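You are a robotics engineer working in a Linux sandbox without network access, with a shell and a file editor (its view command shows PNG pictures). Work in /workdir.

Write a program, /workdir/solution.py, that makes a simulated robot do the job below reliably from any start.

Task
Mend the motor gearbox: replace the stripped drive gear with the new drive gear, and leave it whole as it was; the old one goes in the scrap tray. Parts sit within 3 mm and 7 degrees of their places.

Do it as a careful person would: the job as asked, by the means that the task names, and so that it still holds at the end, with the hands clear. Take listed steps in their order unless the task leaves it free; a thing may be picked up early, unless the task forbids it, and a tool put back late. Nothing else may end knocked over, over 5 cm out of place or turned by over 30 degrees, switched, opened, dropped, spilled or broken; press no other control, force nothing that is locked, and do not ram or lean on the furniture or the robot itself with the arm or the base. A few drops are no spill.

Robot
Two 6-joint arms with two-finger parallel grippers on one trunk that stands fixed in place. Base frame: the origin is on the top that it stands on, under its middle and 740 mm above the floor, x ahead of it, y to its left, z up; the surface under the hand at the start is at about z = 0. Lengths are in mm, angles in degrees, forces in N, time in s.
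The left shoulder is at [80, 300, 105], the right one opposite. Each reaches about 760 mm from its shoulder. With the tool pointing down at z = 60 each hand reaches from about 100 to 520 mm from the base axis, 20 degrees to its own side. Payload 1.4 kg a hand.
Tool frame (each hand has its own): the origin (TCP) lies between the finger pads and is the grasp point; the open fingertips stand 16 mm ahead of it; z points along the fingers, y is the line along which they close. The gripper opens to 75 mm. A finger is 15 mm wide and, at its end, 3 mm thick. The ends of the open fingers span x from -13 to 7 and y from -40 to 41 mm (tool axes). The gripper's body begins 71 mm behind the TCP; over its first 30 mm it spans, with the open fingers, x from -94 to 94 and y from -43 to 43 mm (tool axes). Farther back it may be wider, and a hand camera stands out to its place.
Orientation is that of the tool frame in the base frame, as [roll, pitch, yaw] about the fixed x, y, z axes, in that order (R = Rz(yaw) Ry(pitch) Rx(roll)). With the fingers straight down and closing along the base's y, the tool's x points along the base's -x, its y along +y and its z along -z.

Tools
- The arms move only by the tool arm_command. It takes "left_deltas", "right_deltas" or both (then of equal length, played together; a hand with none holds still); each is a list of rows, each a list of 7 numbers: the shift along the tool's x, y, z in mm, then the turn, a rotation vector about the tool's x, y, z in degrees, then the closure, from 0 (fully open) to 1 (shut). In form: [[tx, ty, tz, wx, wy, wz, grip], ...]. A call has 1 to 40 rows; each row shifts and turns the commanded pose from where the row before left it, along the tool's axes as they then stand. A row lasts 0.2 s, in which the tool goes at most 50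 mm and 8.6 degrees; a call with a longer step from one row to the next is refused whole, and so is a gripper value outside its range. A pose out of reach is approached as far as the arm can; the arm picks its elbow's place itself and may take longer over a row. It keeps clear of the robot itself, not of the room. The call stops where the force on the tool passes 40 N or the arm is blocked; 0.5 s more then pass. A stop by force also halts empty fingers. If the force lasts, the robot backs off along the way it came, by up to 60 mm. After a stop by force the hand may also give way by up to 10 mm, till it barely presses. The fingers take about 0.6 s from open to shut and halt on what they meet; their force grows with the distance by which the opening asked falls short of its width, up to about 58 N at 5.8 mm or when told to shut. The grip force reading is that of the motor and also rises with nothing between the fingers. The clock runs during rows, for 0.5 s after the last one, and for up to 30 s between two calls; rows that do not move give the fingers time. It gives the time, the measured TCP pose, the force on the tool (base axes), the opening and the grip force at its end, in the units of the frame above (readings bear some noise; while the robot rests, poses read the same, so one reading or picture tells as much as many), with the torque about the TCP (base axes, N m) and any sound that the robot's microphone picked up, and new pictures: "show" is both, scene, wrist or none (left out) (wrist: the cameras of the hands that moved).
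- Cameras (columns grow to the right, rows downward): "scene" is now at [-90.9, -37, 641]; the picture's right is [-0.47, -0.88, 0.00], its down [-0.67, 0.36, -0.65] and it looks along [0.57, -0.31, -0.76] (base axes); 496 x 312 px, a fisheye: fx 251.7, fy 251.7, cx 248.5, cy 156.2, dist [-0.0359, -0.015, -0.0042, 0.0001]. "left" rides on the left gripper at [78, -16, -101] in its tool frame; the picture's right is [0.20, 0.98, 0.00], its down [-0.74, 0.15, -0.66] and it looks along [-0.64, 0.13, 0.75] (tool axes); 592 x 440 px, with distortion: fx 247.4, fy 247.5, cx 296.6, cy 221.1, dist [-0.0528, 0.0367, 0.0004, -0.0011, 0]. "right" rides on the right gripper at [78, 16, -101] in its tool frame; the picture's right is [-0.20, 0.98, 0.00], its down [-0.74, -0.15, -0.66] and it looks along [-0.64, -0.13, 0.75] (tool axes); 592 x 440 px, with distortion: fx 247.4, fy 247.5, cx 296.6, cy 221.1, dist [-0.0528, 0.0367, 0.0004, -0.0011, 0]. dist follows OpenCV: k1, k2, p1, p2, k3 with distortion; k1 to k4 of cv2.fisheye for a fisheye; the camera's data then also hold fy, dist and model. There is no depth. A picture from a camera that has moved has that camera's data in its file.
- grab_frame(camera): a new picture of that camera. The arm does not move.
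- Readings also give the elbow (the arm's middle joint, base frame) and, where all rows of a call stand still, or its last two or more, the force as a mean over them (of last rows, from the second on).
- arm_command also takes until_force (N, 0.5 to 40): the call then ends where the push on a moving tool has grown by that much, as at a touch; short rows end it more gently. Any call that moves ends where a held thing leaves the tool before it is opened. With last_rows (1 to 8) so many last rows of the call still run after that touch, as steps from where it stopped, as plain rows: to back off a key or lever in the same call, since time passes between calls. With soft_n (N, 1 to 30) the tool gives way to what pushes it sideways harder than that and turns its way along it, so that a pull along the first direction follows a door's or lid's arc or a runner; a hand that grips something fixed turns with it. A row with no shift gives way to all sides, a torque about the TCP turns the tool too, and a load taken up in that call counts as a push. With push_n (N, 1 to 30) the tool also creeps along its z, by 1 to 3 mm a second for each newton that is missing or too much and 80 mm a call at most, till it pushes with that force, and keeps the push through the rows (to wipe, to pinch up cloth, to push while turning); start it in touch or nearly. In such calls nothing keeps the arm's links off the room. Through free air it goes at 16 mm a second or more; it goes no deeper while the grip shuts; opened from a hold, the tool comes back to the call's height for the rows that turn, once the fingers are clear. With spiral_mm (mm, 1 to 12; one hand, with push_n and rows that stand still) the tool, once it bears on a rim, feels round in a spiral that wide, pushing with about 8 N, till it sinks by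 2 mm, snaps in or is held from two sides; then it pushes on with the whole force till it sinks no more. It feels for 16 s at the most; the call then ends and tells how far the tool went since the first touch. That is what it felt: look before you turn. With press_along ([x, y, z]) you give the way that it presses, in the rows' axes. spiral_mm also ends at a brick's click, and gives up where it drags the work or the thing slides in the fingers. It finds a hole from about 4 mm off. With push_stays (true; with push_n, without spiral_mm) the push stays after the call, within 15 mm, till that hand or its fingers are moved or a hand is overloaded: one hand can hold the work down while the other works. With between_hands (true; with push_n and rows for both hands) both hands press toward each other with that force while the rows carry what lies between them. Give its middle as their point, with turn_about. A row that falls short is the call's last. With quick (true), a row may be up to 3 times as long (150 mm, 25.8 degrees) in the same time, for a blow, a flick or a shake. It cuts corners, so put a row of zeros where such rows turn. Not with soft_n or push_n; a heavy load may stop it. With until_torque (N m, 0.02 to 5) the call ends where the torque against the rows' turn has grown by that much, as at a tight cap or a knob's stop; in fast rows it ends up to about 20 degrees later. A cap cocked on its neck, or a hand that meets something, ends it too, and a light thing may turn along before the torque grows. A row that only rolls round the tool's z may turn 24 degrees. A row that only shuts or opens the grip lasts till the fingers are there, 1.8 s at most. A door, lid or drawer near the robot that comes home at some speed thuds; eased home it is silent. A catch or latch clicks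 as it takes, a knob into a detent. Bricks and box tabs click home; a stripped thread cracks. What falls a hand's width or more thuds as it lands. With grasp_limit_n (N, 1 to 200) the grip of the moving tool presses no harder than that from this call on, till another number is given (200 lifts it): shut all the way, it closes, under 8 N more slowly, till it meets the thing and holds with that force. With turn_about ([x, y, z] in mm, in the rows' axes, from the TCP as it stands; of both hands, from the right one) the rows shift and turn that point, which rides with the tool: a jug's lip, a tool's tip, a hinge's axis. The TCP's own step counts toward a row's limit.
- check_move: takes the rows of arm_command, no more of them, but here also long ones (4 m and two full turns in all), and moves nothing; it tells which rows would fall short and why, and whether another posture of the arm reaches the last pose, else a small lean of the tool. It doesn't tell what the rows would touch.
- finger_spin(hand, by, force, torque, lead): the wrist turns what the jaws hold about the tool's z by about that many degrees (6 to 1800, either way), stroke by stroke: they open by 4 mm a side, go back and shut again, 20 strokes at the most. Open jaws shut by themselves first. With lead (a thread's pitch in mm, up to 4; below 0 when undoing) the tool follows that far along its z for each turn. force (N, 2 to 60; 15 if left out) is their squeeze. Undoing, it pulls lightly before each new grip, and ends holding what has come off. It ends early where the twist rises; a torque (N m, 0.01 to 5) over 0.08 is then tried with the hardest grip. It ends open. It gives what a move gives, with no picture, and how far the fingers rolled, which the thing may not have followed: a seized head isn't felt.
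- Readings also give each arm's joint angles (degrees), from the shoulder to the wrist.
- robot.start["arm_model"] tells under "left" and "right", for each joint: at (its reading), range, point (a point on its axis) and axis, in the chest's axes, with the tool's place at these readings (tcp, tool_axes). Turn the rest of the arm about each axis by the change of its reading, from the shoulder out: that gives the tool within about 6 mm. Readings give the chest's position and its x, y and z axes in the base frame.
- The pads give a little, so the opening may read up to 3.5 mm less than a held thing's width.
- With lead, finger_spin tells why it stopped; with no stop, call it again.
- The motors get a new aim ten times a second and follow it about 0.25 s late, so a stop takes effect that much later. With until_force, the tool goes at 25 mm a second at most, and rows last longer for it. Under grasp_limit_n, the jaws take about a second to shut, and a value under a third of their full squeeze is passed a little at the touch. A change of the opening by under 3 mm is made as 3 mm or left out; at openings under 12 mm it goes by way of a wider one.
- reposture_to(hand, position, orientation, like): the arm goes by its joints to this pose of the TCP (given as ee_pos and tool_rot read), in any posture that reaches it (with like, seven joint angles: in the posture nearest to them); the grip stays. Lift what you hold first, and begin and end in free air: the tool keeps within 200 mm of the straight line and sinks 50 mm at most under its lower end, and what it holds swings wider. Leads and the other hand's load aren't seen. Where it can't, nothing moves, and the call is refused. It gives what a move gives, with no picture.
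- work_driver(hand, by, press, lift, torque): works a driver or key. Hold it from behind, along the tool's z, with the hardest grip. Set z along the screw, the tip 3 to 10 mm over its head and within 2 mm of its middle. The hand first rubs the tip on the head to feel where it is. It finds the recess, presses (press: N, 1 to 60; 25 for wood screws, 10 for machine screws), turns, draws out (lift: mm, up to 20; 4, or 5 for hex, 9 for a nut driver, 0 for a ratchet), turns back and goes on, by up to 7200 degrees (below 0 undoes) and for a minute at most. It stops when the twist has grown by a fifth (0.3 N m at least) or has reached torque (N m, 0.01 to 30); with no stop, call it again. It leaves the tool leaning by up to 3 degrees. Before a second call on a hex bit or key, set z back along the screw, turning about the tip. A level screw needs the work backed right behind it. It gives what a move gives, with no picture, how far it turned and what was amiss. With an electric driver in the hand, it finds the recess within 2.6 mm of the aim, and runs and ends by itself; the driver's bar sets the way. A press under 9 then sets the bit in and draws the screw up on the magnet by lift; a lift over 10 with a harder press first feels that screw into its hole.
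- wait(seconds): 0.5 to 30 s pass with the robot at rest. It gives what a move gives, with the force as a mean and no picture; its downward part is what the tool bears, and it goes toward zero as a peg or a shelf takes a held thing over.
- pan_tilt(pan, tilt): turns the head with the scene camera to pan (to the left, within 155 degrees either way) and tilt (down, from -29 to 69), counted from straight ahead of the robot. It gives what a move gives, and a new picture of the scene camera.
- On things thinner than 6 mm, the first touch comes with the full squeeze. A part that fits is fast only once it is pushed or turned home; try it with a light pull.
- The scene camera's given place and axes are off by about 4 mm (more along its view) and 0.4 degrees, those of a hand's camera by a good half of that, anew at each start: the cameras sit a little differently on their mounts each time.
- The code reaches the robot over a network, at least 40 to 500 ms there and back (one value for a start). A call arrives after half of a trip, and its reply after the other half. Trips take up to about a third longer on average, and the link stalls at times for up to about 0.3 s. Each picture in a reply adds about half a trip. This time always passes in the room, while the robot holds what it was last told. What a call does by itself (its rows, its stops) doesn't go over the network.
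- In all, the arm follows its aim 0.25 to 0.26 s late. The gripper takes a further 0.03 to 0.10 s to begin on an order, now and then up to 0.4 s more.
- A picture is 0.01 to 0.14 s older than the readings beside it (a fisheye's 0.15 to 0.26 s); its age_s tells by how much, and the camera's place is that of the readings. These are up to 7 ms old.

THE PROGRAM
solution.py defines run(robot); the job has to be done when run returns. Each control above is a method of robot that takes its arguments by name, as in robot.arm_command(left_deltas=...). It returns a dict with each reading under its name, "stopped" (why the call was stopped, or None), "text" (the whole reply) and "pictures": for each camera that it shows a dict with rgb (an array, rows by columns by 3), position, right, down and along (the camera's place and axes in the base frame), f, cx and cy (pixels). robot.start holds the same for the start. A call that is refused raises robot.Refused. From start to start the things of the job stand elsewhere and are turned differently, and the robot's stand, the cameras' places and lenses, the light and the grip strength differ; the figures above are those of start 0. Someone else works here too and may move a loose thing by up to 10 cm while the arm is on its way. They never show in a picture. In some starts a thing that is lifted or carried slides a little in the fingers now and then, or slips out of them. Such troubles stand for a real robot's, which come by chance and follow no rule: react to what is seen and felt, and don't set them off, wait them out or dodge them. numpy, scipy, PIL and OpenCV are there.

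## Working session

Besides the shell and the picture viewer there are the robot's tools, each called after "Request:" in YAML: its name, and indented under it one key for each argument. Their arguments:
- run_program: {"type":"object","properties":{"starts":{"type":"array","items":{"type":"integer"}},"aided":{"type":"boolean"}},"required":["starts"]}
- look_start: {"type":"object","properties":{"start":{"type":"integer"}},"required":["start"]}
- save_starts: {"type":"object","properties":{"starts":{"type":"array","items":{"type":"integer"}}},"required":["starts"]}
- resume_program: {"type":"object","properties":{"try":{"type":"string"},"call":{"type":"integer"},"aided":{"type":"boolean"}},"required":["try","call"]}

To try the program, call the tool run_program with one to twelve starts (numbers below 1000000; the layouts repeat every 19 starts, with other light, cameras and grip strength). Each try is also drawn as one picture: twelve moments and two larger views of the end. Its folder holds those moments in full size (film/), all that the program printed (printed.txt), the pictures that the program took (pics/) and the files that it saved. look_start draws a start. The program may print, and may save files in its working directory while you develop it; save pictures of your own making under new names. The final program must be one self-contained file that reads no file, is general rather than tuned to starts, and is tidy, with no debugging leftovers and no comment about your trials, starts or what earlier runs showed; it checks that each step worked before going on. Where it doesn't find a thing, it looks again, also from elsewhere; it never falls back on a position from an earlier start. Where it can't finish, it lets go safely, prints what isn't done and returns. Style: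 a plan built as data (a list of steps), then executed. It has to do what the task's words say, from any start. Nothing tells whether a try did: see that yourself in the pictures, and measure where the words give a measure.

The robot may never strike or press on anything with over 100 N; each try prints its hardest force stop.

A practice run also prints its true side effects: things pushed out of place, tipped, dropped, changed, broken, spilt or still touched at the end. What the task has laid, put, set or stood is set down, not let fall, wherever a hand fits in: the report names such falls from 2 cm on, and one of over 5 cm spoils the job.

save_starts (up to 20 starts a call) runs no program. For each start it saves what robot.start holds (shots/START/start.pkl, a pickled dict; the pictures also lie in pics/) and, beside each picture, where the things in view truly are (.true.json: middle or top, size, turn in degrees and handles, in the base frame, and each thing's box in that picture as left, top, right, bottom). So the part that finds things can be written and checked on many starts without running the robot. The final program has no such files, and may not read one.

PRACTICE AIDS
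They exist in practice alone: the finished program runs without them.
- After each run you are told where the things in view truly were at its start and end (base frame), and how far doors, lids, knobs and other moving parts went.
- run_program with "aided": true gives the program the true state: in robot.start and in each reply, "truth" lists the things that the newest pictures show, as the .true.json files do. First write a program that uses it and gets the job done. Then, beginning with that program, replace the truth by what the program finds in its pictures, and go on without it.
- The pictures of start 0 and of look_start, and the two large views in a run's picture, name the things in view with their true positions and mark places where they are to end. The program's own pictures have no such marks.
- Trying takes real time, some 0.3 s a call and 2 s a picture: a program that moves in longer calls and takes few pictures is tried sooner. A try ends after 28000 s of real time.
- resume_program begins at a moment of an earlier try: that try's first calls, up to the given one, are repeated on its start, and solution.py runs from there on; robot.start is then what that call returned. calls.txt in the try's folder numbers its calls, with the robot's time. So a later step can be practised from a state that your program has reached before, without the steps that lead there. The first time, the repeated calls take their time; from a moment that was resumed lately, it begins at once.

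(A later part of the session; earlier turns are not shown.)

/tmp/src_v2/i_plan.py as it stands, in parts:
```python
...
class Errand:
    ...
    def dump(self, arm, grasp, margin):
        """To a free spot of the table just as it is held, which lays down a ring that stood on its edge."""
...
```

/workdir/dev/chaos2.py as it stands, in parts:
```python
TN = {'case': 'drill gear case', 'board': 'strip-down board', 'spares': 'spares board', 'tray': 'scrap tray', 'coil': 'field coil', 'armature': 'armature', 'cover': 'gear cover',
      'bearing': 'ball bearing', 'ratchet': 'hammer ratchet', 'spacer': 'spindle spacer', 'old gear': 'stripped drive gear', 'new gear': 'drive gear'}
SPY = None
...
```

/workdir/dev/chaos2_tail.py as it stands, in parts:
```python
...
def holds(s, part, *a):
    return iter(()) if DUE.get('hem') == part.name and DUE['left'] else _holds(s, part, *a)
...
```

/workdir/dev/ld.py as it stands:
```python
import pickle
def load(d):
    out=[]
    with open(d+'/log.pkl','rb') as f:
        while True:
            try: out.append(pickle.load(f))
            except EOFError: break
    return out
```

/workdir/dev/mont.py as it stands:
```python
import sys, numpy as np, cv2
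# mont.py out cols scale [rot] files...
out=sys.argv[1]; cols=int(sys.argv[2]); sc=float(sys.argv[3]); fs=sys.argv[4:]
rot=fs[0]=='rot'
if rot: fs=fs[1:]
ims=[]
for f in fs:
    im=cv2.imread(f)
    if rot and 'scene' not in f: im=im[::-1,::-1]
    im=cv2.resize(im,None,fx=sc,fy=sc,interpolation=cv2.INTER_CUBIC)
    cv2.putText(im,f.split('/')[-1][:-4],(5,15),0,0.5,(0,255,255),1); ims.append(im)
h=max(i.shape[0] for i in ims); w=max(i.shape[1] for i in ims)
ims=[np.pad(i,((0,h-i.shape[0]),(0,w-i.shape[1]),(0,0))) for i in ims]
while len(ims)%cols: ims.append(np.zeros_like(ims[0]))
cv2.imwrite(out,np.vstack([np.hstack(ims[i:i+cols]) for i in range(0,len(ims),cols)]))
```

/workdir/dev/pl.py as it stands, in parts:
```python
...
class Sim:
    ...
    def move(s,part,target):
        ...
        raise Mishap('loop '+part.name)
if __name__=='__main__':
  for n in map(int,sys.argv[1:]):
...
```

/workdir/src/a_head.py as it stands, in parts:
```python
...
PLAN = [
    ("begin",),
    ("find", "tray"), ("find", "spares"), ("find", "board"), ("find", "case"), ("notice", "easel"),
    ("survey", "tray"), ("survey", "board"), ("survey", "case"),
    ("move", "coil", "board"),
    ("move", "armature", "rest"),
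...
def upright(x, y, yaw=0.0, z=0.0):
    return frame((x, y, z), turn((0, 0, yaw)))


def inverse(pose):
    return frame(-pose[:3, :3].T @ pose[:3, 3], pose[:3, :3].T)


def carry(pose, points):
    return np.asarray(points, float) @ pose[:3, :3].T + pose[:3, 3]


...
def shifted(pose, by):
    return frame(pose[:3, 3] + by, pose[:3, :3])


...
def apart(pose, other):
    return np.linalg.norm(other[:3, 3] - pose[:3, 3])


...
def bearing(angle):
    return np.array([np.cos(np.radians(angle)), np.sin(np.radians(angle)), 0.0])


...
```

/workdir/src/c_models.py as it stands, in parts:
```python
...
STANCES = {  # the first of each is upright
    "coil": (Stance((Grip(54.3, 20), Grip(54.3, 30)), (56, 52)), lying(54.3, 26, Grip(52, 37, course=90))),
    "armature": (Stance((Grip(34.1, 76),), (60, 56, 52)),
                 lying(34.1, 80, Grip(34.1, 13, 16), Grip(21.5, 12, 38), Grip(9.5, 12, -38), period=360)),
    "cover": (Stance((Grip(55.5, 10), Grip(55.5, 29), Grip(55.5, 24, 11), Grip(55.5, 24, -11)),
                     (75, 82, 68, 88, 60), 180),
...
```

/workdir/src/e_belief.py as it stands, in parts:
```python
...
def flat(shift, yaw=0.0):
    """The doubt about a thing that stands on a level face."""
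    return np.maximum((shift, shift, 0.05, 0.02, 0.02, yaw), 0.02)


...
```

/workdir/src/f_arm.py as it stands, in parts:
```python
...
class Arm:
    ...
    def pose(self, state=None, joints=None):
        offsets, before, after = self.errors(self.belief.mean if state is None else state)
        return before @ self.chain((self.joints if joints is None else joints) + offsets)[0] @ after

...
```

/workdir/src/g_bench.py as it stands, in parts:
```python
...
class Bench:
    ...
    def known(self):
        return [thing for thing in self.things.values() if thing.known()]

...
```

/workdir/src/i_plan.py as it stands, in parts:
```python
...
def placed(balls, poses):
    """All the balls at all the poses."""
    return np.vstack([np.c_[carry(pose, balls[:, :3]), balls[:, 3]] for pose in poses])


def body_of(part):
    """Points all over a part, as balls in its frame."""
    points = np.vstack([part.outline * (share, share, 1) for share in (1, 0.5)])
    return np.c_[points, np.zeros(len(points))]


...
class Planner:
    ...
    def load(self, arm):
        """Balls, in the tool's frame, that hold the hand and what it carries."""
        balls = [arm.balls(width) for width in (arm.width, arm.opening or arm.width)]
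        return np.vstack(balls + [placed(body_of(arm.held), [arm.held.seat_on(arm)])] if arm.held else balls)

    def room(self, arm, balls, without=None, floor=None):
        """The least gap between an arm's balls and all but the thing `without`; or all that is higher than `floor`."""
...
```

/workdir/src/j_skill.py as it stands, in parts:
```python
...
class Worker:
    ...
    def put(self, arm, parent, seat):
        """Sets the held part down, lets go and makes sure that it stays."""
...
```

View /tmp/m.png

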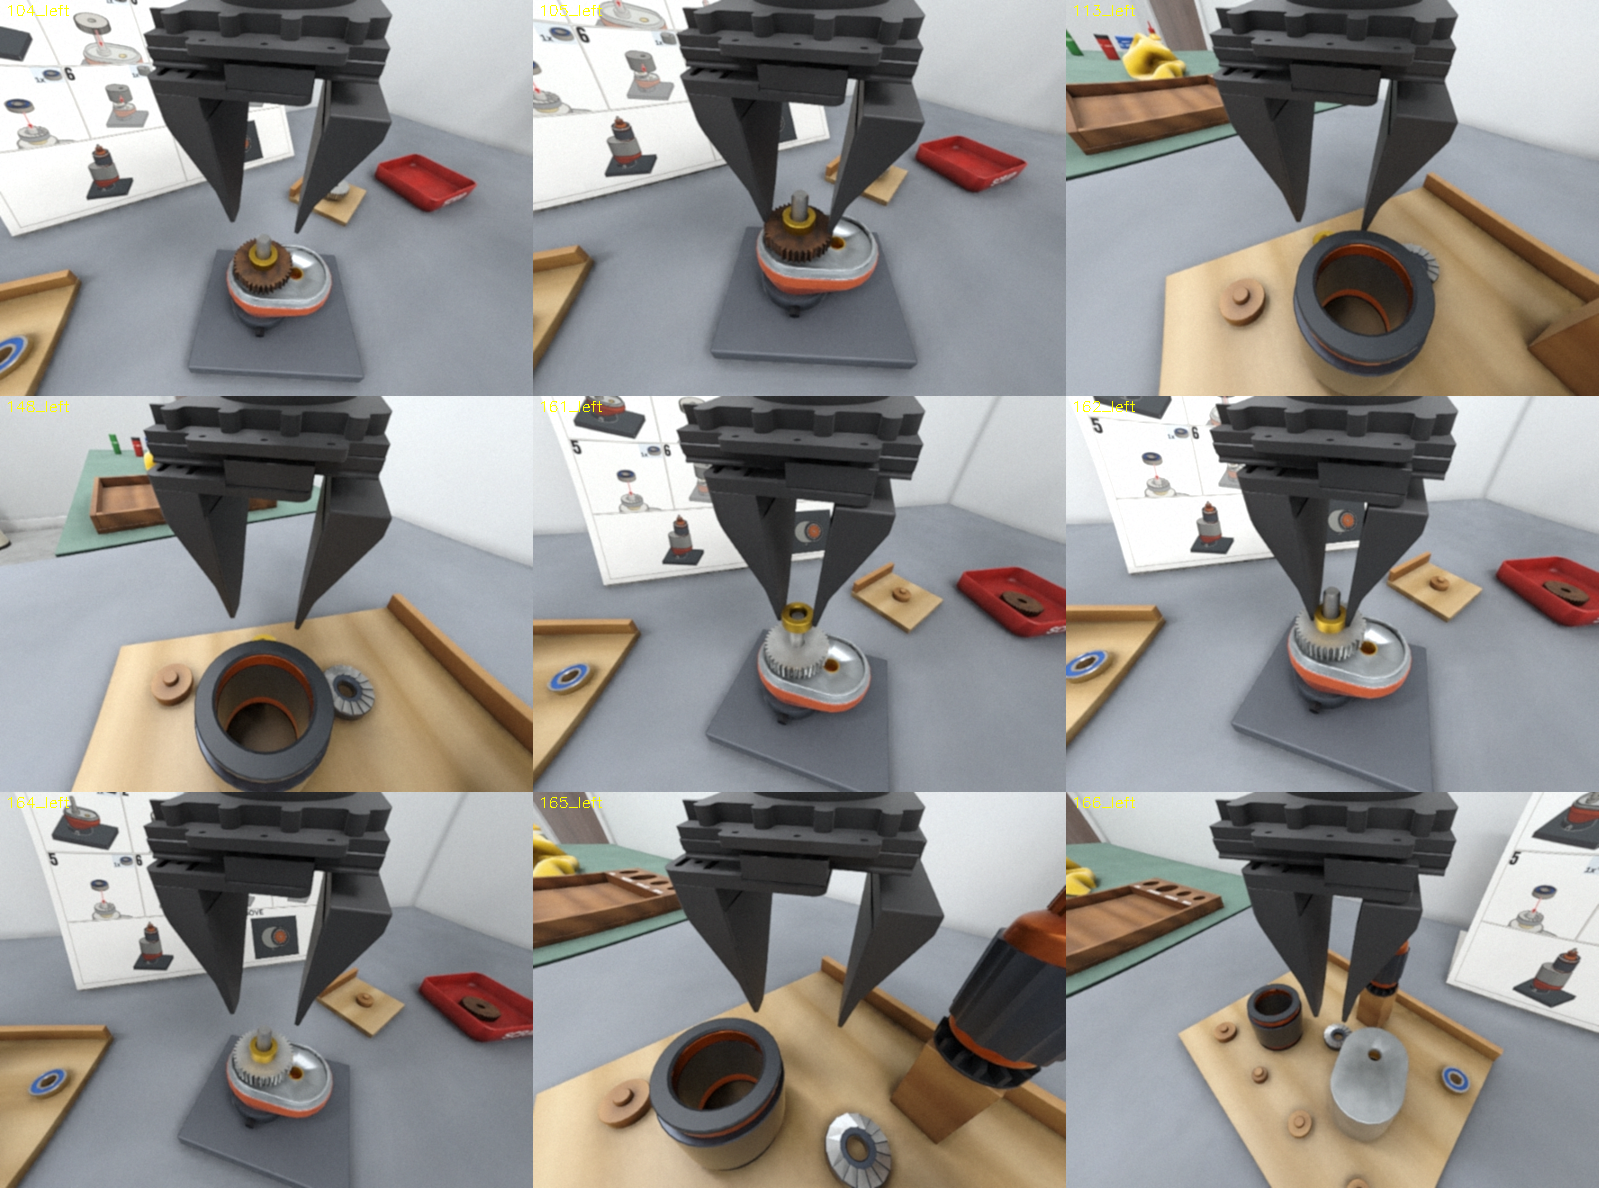

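View /tmp/m2.png

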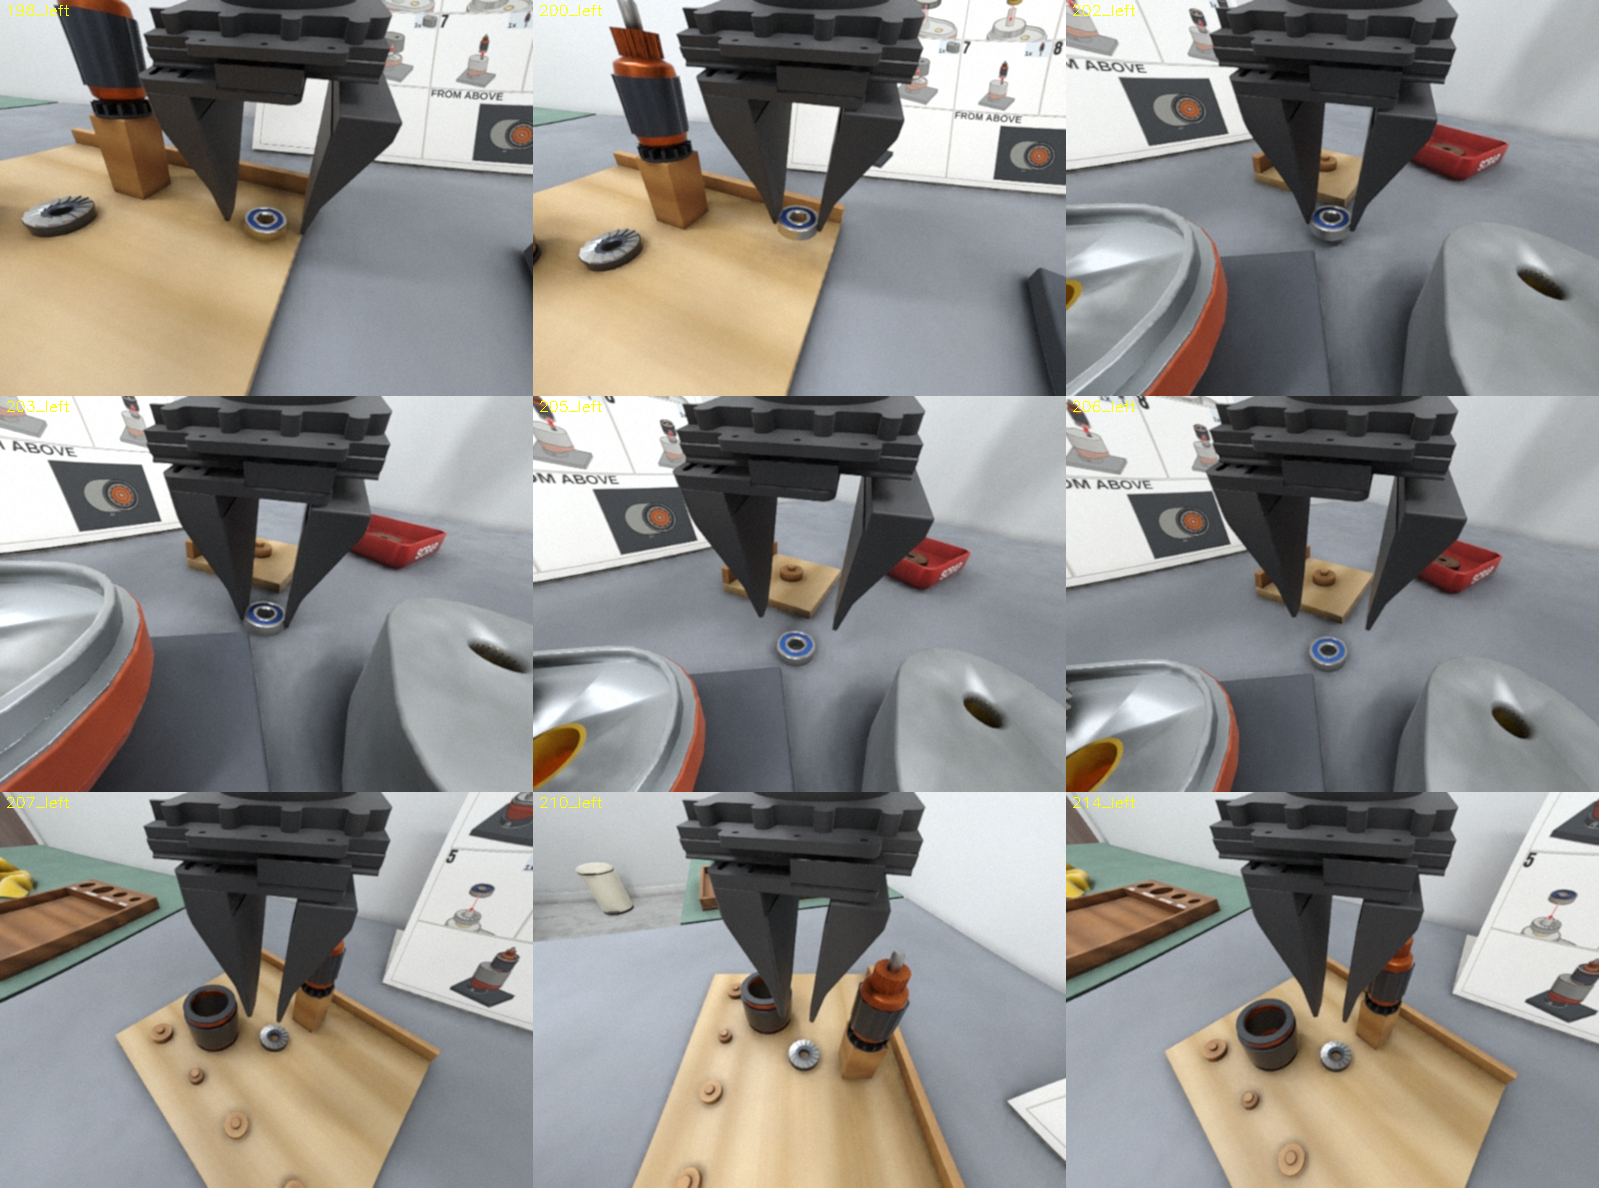

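```bash
cd /workdir/dev; P=../runs/025_start101/pics; python mont.py /tmp/m.png 4 0.7 rot $P/168_left.png $P/169_left.png $P/171_left.png $P/173_left.png $P/176_left.png $P/179_left.png $P/180_left.png $P/183_left.png $P/184_left.png $P/185_left.png $P/186_left.png $P/187_left.png $P/188_left.png $P/189_left.png $P/190_left.png $P/192_left.png $P/193_left.png $P/195_left.png $P/196_left.png $P/199_left.png; cat $P/188_left.json | head -40; cat vz.py | head -50
```

```text
{"position": [213.6, 367.5, 74.6], "right": [-0.6157, 0.7756, -0.1392], "down": [0.072, 0.2313, 0.9703], "along": [0.7847, 0.5873, -0.1983], "f": 247.4, "cx": 296.6, "cy": 221.1, "fy": 247.5, "dist": [-0.0528, 0.0367, 0.0004, -0.0011, 0], "model": "radial", "age_s": 0.127}import sys,os,glob
src=''.join(open(f).read() for f in sorted(glob.glob('/workdir/src/[a-z]_*.py')))+open('/workdir/dev/dbg.py').read()
exec(compile(src,'src','exec'))
from ld import load
def campose(p):
    return frame(p['position'],Rotation.from_matrix(np.array([p['right'],p['down'],p['along']]).T).as_matrix())
def toolpose(r,side): return frame(r[side+'_ee_pos'],Rotation.from_euler('xyz',r[side+'_tool_rot'],degrees=True).as_matrix())
def tile(ims,cols,out):
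    h=max(i.shape[0] for i in ims); w=max(i.shape[1] for i in ims)
    ims=[np.pad(i,((0,h-i.shape[0]),(0,w-i.shape[1]),(0,0))) for i in ims]
    while len(ims)%cols: ims.append(np.zeros_like(ims[0]))
    cv2.imwrite(out,np.vstack([np.hstack(ims[i:i+cols]) for i in range(0,len(ims),cols)]))
class Fake:
    def __init__(s,n): s.start=pickle.load(open(f'/workdir/shots/{n}/start.pkl','rb'))
def logs(run):
    out=[]
    with open(f'/workdir/runs/{run}/log.pkl','rb') as f:
        while True:
            try: out.append(pickle.load(f))
            except EOFError: return out
```

View /tmp/m.png

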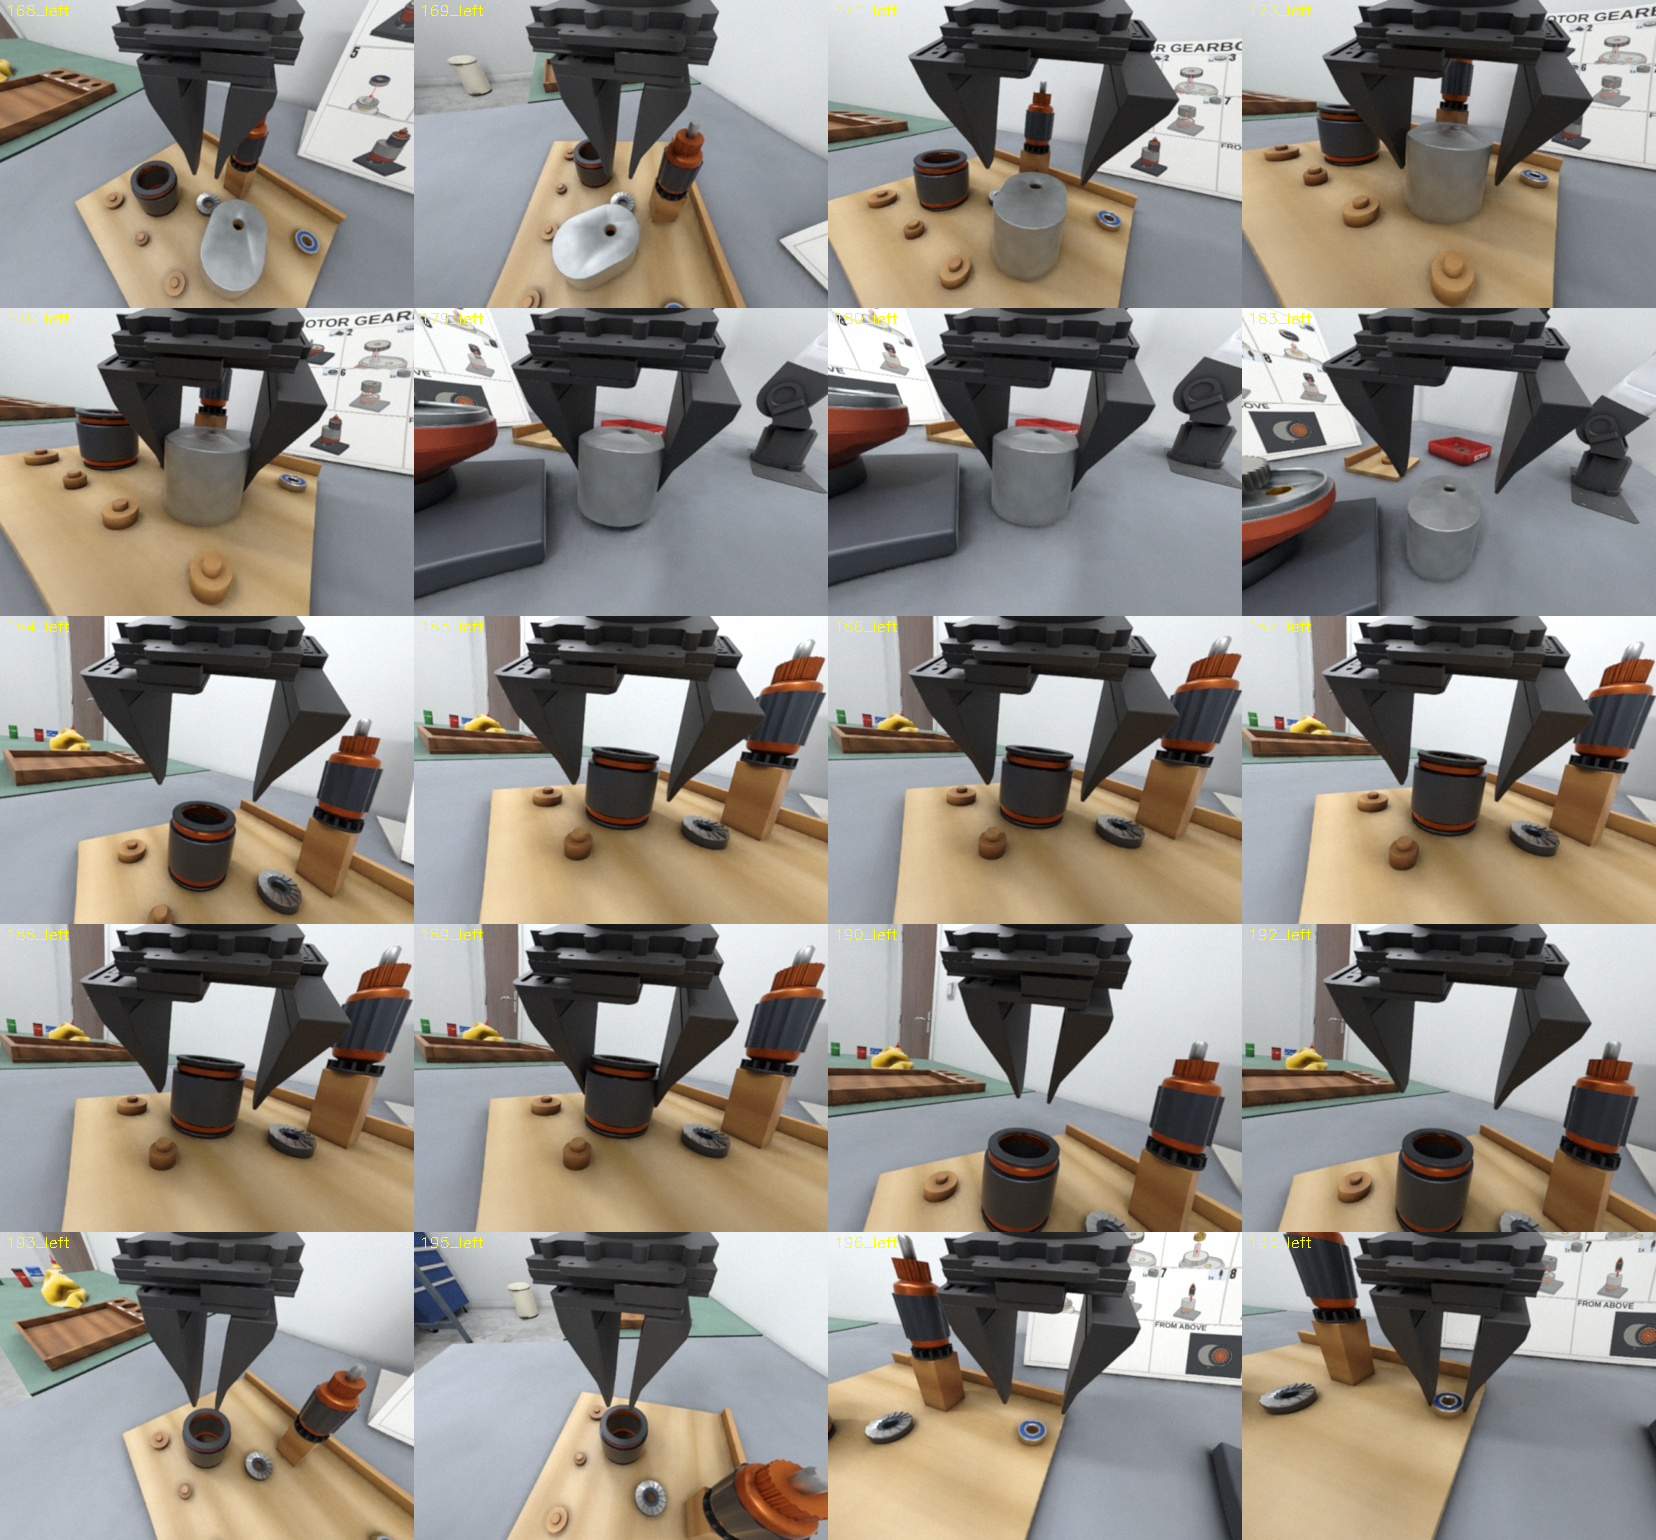

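```bash
cd /workdir/dev; cat > hm.py <<'EOF'
# offline: after a displacement by up to 100 mm, what keeps the hands from a part?
from pl import *
import collections
def graspable(S,part): return any(True for _ in S.P.holds(part,part.pose(),0,False))
def without(S,things,f):
    keep=S.B.obstacles
    S.B.obstacles=lambda:((t,p) for t,p in keep() if t not in things)
    try: return f()
    finally: del S.B.obstacles
if __name__=='__main__':
  rng=np.random.default_rng(1); tot=collections.Counter()
  for n in map(int,sys.argv[1:]):
    S=Sim(n); T=S.T
    if not S.ok: continue
    back=False
    for skill,*names in PLAN:
        if skill!='move': continue
        part=T[names[0]]
        if names[0]=='new gear': back=True
        if back and names[0] not in('armature','new gear'):
            old=(part.parent,part.seat,part.doubt); p0=part.pose(); k=0
            while k<10:
                p=shifted(p0,rng.uniform(50,100)*bearing(rng.uniform(0,360)))
                loc=carry(inverse(T['board'].pose()),p[:3,3])
                if abs(loc[0])>135-part.radius*0.7 or abs(loc[1])>115-part.radius*0.7: continue
                if S.P.room(S.B.arms[0],placed(body_of(part),[p]),part,9)<6: continue
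                k+=1; part.put(None,p,flat(1))
                near=[t for t in S.B.known() if t.name in STANCES and t is not part and t.parent is not T['case'] and apart(t.pose(),p)<200]
                loose=[t for t in near if t.name!='armature']
                f=lambda:graspable(S,part)
                r='direct' if f() else 'one' if any(without(S,[t],f) for t in loose) else 'several' if without(S,loose,f) else 'armature' if without(S,[T['armature']],f) else 'armature+' if without(S,near,f) else 'none'
                tot[r]+=1
                if r not in('direct','one'): print(n,part.name,loc.round(),r,flush=True)
            part.put(*old)
        S.move(part,T[names[1]])
    print(n,dict(tot),flush=True)
EOF
export OMP_NUM_THREADS=1; ls ../shots | tr '\n' ' '; (PYTHONPATH=.:$PYTHONPATH timeout 550 python hm.py 0 1 2 3 4 5 6 7 8 > /tmp/hm1.txt 2>&1 &) ; PYTHONPATH=.:$PYTHONPATH timeout 550 python hm.py 9 10 11 12 13 14 15 16 17 18 > /tmp/hm2.txt 2>&1; sleep 5; cat /tmp/hm1.txt /tmp/hm2.txt
```

```text
0 1 10 11 12 13 14 15 16 17 18 2 3 4 5 6 7 8 9 0 cover [54.  9.  9.] armature
0 cover [61. 18.  9.] armature
0 cover [ 57. -26.   9.] none
0 cover [47. -8.  9.] armature
0 cover [ 72. -14.   9.] none
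0 cover [39. 12.  9.] armature
0 cover [ 67. -16.   9.] none
0 cover [72. 35.  9.] armature
0 {'direct': 38, 'one': 4, 'armature': 5, 'none': 3}
1 spacer [   2. -106.    9.] none
1 {'direct': 80, 'one': 11, 'armature': 5, 'none': 4}
2 spacer [ -62. -103.    9.] none
2 bearing [  5. -99.   9.] none
2 cover [24.  6.  9.] armature
2 {'direct': 126, 'one': 12, 'armature': 6, 'none': 6}
3 cover [76.  4.  9.] armature
3 cover [52. 13.  9.] armature
3 cover [53. 10.  9.] armature
3 cover [69. 22.  9.] armature
3 cover [-55.  54.   9.] armature
3 cover [ 64. -11.   9.] armature
3 cover [71. -5.  9.] armature
3 cover [40. -1.  9.] armature
3 cover [42.  6.  9.] armature
3 cover [76. 27.  9.] armature
3 {'direct': 165, 'one': 13, 'armature': 16, 'none': 6}
4 {'direct': 209, 'one': 19, 'armature': 16, 'none': 6}
5 bearing [46. 87.  9.] armature
5 cover [ 71. -15.   9.] armature
5 cover [ 71. -14.   9.] armature
5 cover [ 93. -11.   9.] armature
5 cover [65. 37.  9.] armature
5 cover [54. -4.  9.] armature
5 cover [ 54. -24.   9.] armature
5 cover [ 62. -25.   9.] armature
5 cover [ 57. -32.   9.] armature
5 cover [-52.  56.   9.] armature
5 {'direct': 249, 'one': 19, 'armature': 26, 'none': 6}
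6 cover [64. 51.  9.] armature
6 {'direct': 296, 'one': 21, 'armature': 27, 'none': 6}
9 cover [ 85. -18.   9.] armature
9 cover [ 56. -25.   9.] armature
9 cover [53. 16.  9.] armature
9 cover [43. -5.  9.] armature
9 cover [ 49. -22.   9.] armature
9 cover [83.  4.  9.] armature
9 cover [ 71. -19.   9.] armature
9 cover [60. 20.  9.] armature
9 cover [48.  5.  9.] armature
9 {'direct': 41, 'armature': 9}
10 bearing [38. 88.  9.] armature
10 cover [ 57. -33.   9.] armature
10 {'direct': 88, 'armature': 11, 'one': 1}
11 cover [-13. -15.   9.] armature
11 cover [ -3. -28.   9.] armature
11 cover [-23.  -9.   9.] armature
11 cover [-8. -6.  9.] armature
11 cover [  0. -24.   9.] armature
11 {'direct': 132, 'armature': 16, 'one': 2}
12 {'direct': 182, 'armature': 16, 'one': 2}
13 cover [ 58. -33.   9.] armature
13 cover [-15.  12.   9.] armature
13 cover [ 42. -29.   9.] armature
13 {'direct': 229, 'armature': 19, 'one': 2}
14 spacer [-19.  91.   9.] armature
14 bearing [46. 87.  9.] armature
14 cover [-35.  16.   9.] armature
14 cover [73. 60.  9.] armature
14 {'direct': 275, 'armature': 23, 'one': 2}
15 bearing [ -66. -105.    9.] none
```

```bash
cd /workdir/dev; cat /tmp/hm1.txt /tmp/hm2.txt | tail -22; cat > hm2.py <<'EOF'
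# offline: collect the hemmed cases as states, to try grasp families on
from hm import *
import pickle
rng=np.random.default_rng(2); out=[]
for n in map(int,sys.argv[2:]):
    S=Sim(n); T=S.T
    if not S.ok: continue
    back=False
    for skill,*names in PLAN:
        if skill!='move': continue
        part=T[names[0]]
        if names[0]=='new gear': back=True
        if back and names[0] not in('armature','new gear'):
            old=(part.parent,part.seat,part.doubt); p0=part.pose(); k=0
            while k<14:
                p=shifted(p0,rng.uniform(50,100)*bearing(rng.uniform(0,360)))@upright(0,0,rng.uniform(-20,20))
                loc=carry(inverse(T['board'].pose()),p[:3,3])
                if abs(loc[0])>135-part.radius*0.7 or abs(loc[1])>115-part.radius*0.7: continue
                if S.P.room(S.B.arms[0],placed(body_of(part),[p]),part,9)<5: continue
                k+=1; part.put(None,p,flat(1))
                out.append((n,part.name,{k:(t.parent.name if t.parent else None,t.seat) for k,t in T.items()}))
            part.put(*old)
        S.move(part,T[names[1]])
    pickle.dump(out,open(sys.argv[1],'wb'))
EOF
export OMP_NUM_THREADS=1; (PYTHONPATH=.:$PYTHONPATH timeout 550 python hm2.py /tmp/c1.pkl 0 1 2 3 4 5 6 7 8 > /tmp/o1.txt 2>&1 &) ; time PYTHONPATH=.:$PYTHONPATH timeout 550 python hm2.py /tmp/c2.pkl 9 10 11 12 13 14 15 16 17 18; cat /tmp/o1.txt; grep -h "is not where it was\|cannot be gripped" ../runs/0{20,21,22,23,24,25}_*/printed.txt | sort | uniq -c | sort -rn
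```

```text
9 cover [48.  5.  9.] armature
9 {'direct': 41, 'armature': 9}
10 bearing [38. 88.  9.] armature
10 cover [ 57. -33.   9.] armature
10 {'direct': 88, 'armature': 11, 'one': 1}
11 cover [-13. -15.   9.] armature
11 cover [ -3. -28.   9.] armature
11 cover [-23.  -9.   9.] armature
11 cover [-8. -6.  9.] armature
11 cover [  0. -24.   9.] armature
11 {'direct': 132, 'armature': 16, 'one': 2}
12 {'direct': 182, 'armature': 16, 'one': 2}
13 cover [ 58. -33.   9.] armature
13 cover [-15.  12.   9.] armature
13 cover [ 42. -29.   9.] armature
13 {'direct': 229, 'armature': 19, 'one': 2}
14 spacer [-19.  91.   9.] armature
14 bearing [46. 87.  9.] armature
14 cover [-35.  16.   9.] armature
14 cover [73. 60.  9.] armature
14 {'direct': 275, 'armature': 23, 'one': 2}
15 bearing [ -66. -105.    9.] none
     25 move bearing to case: the bearing is not where it was
     10 move spacer to case: the spacer cannot be gripped where it seems to be
     10 move ratchet to case: the ratchet cannot be gripped where it seems to be
      5 move ratchet to case: the ratchet is not where it was
      4 move coil to case: the coil is not where it was
      2 move spacer to case: the spacer is not where it was
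      2 move spacer to board: the spacer is not where it was
      2 move cover to case: the cover is not where it was
      1 move cover to case: the cover cannot be gripped where it seems to be
      1 move armature to case: the armature is not where it was
      1 letting go: the cover is not where it was
      1 confirm old gear to tray: the old gear is not where it was
      1 Stopped, as the ratchet cannot be gripped where it seems to be. Not done: move ratchet case; move bearing case; move cover case; move armature case; move coil case; confirm old gear tray; clear
      1 #94 seize left spacer 30 - the spacer is not where it was
      1 #505 put left case - the coil is not where it was
      1 #461 put left case - the coil is not where it was
      1 #389 put left case - the coil is not where it was
      1 #351 survey old gear - the old gear is not where it was
      1 #330 put left board - the cover is not where it was
      1 #328 settle left 1.3 coil - the coil is not where it was
      1 #280 put left case - the bearing is not where it was
      1 #279 put left case - the bearing is not where it was
      1 #266 put left case - the bearing is not where it was
      1 #253 put left case - the bearing is not where it was
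      1 #249 put left case - the bearing is not where it was
      1 #244 put left case - the bearing is not where it was
      1 #241 seize left armature 76.50882813204569 - the armature is not where it was
      1 #240 put left case - the bearing is not where it was
      1 #235 put left case - the bearing is not where it was
      1 #231 put left case - the bearing is not where it was
      1 #229 put left case - the bearing is not where it was
      1 #228 put left case - the bearing is not where it was
      1 #218 put left case - the bearing is not where it was
      1 #216 put left case - the bearing is not where it was
      1 #213 put left case - the bearing is not where it was
      1 #207 put left case - the bearing is not where it was
      1 #204 move ratchet case - the ratchet cannot be gripped where it seems to be
      1 #202 move ratchet case - the ratchet cannot be gripped where it seems to be
      1 #201 put left case - the bearing is not where it was
      1 #200 move ratchet case - the ratchet cannot be gripped where it seems to be
      1 #198 move ratchet case - the ratchet cannot be gripped where it seems to be
      1 #196 move ratchet case - the ratchet cannot be gripped where it seems to be
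      1 #195 put left case - the bearing is not where it was
      1 #193 put left case - the bearing is not where it was
      1 #187 put left case - the bearing is not where it was
      1 #181 put left case - the bearing is not where it was
      1 #180 put left case - the bearing is not where it was
      1 #180 move spacer case - the spacer cannot be gripped where it seems to be
      1 #171 settle left 1.3 cover - the cover is not where it was
      1 #168 put left case - the bearing is not where it was
      1 #166 put left case - the bearing is not where it was
      1 #165 seize left ratchet 30 - the ratchet is not where it was
      1 #162 put left case - the ratchet is not where it was
      1 #156 put left case - the bearing is not where it was
      1 #155 move spacer case - the spacer cannot be gripped where it seems to be
      1 #153 move spacer case - the spacer cannot be gripped where it seems to be
      1 #147 move spacer case - the spacer cannot be gripped where it seems to be
      1 #137 move spacer case - the spacer cannot be gripped where it seems to be
      1 #131 put left case - the ratchet is not where it was
      1 #122 move spacer case - the spacer cannot be gripped where it seems to be
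      1 #118 move spacer case - the spacer cannot be gripped where it seems to be
      1 #117 seize left spacer 30 - the spacer is not where it was
      1 #116 move spacer case - the spacer cannot be gripped where it seems to be
      1 #114 move spacer case - the spacer cannot be gripped where it seems to be
      1 #110 move spacer case - the spacer cannot be gripped where it seems to be
      1 #101 seize left spacer 30 - the spacer is not where it was
      1    FAILED coil case the coil is not where it was [403.0, -5.0, 39.0] 101
      1    FAILED bearing case the bearing is not where it was [364.0, 120.0, 91.0] 0
      1    FAILED bearing case the bearing is not where it was [362.0, 119.0, 91.0] 180
      1    FAILED bearing case the bearing is not where it was [359.0, 158.0, 91.0] 0
real	7m47.351s
user	7m41.773s
sys	0m0.732s
```

```bash
cd /workdir/dev; ls -la /tmp/c?.pkl; cat > hm3.py <<'EOF'
from hm import *
import pickle
from multiprocessing import Pool
SIMS={}
def build(case):
    n,name,st=case
    if n not in SIMS: SIMS[n]=Sim(n)
    S=SIMS[n]; T=S.T
    for k,(par,seat) in st.items(): T[k].put(T[par] if par else None,seat,flat(1))
    return S,T[name]
def ok(case):
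    S,part=build(case); return graspable(S,part)
if __name__=='__main__':
    cases=pickle.load(open('/tmp/c1.pkl','rb'))+pickle.load(open('/tmp/c2.pkl','rb'))
    with Pool(2) as p: r=p.map(ok,cases,20)
    print(len(cases),collections.Counter((c[1],x) for c,x in zip(cases,r)))
    pickle.dump([c for c,x in zip(cases,r) if not x],open('hemmed.pkl','wb')); pickle.dump(cases,open('moved.pkl','wb'))
EOF
export OMP_NUM_THREADS=1; time PYTHONPATH=.:$PYTHONPATH timeout 570 python hm3.py
```

```text
-rw-r--r-- 1 agent agent 228441 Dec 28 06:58 /tmp/c1.pkl
-rw-r--r-- 1 agent agent 254066 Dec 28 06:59 /tmp/c2.pkl
1330 Counter({('coil', True): 266, ('bearing', True): 247, ('ratchet', True): 246, ('spacer', True): 238, ('cover', True): 182, ('cover', False): 84, ('spacer', False): 28, ('ratchet', False): 20, ('bearing', False): 19})
real	4m12.336s
user	8m3.786s
sys	0m0.312s
```

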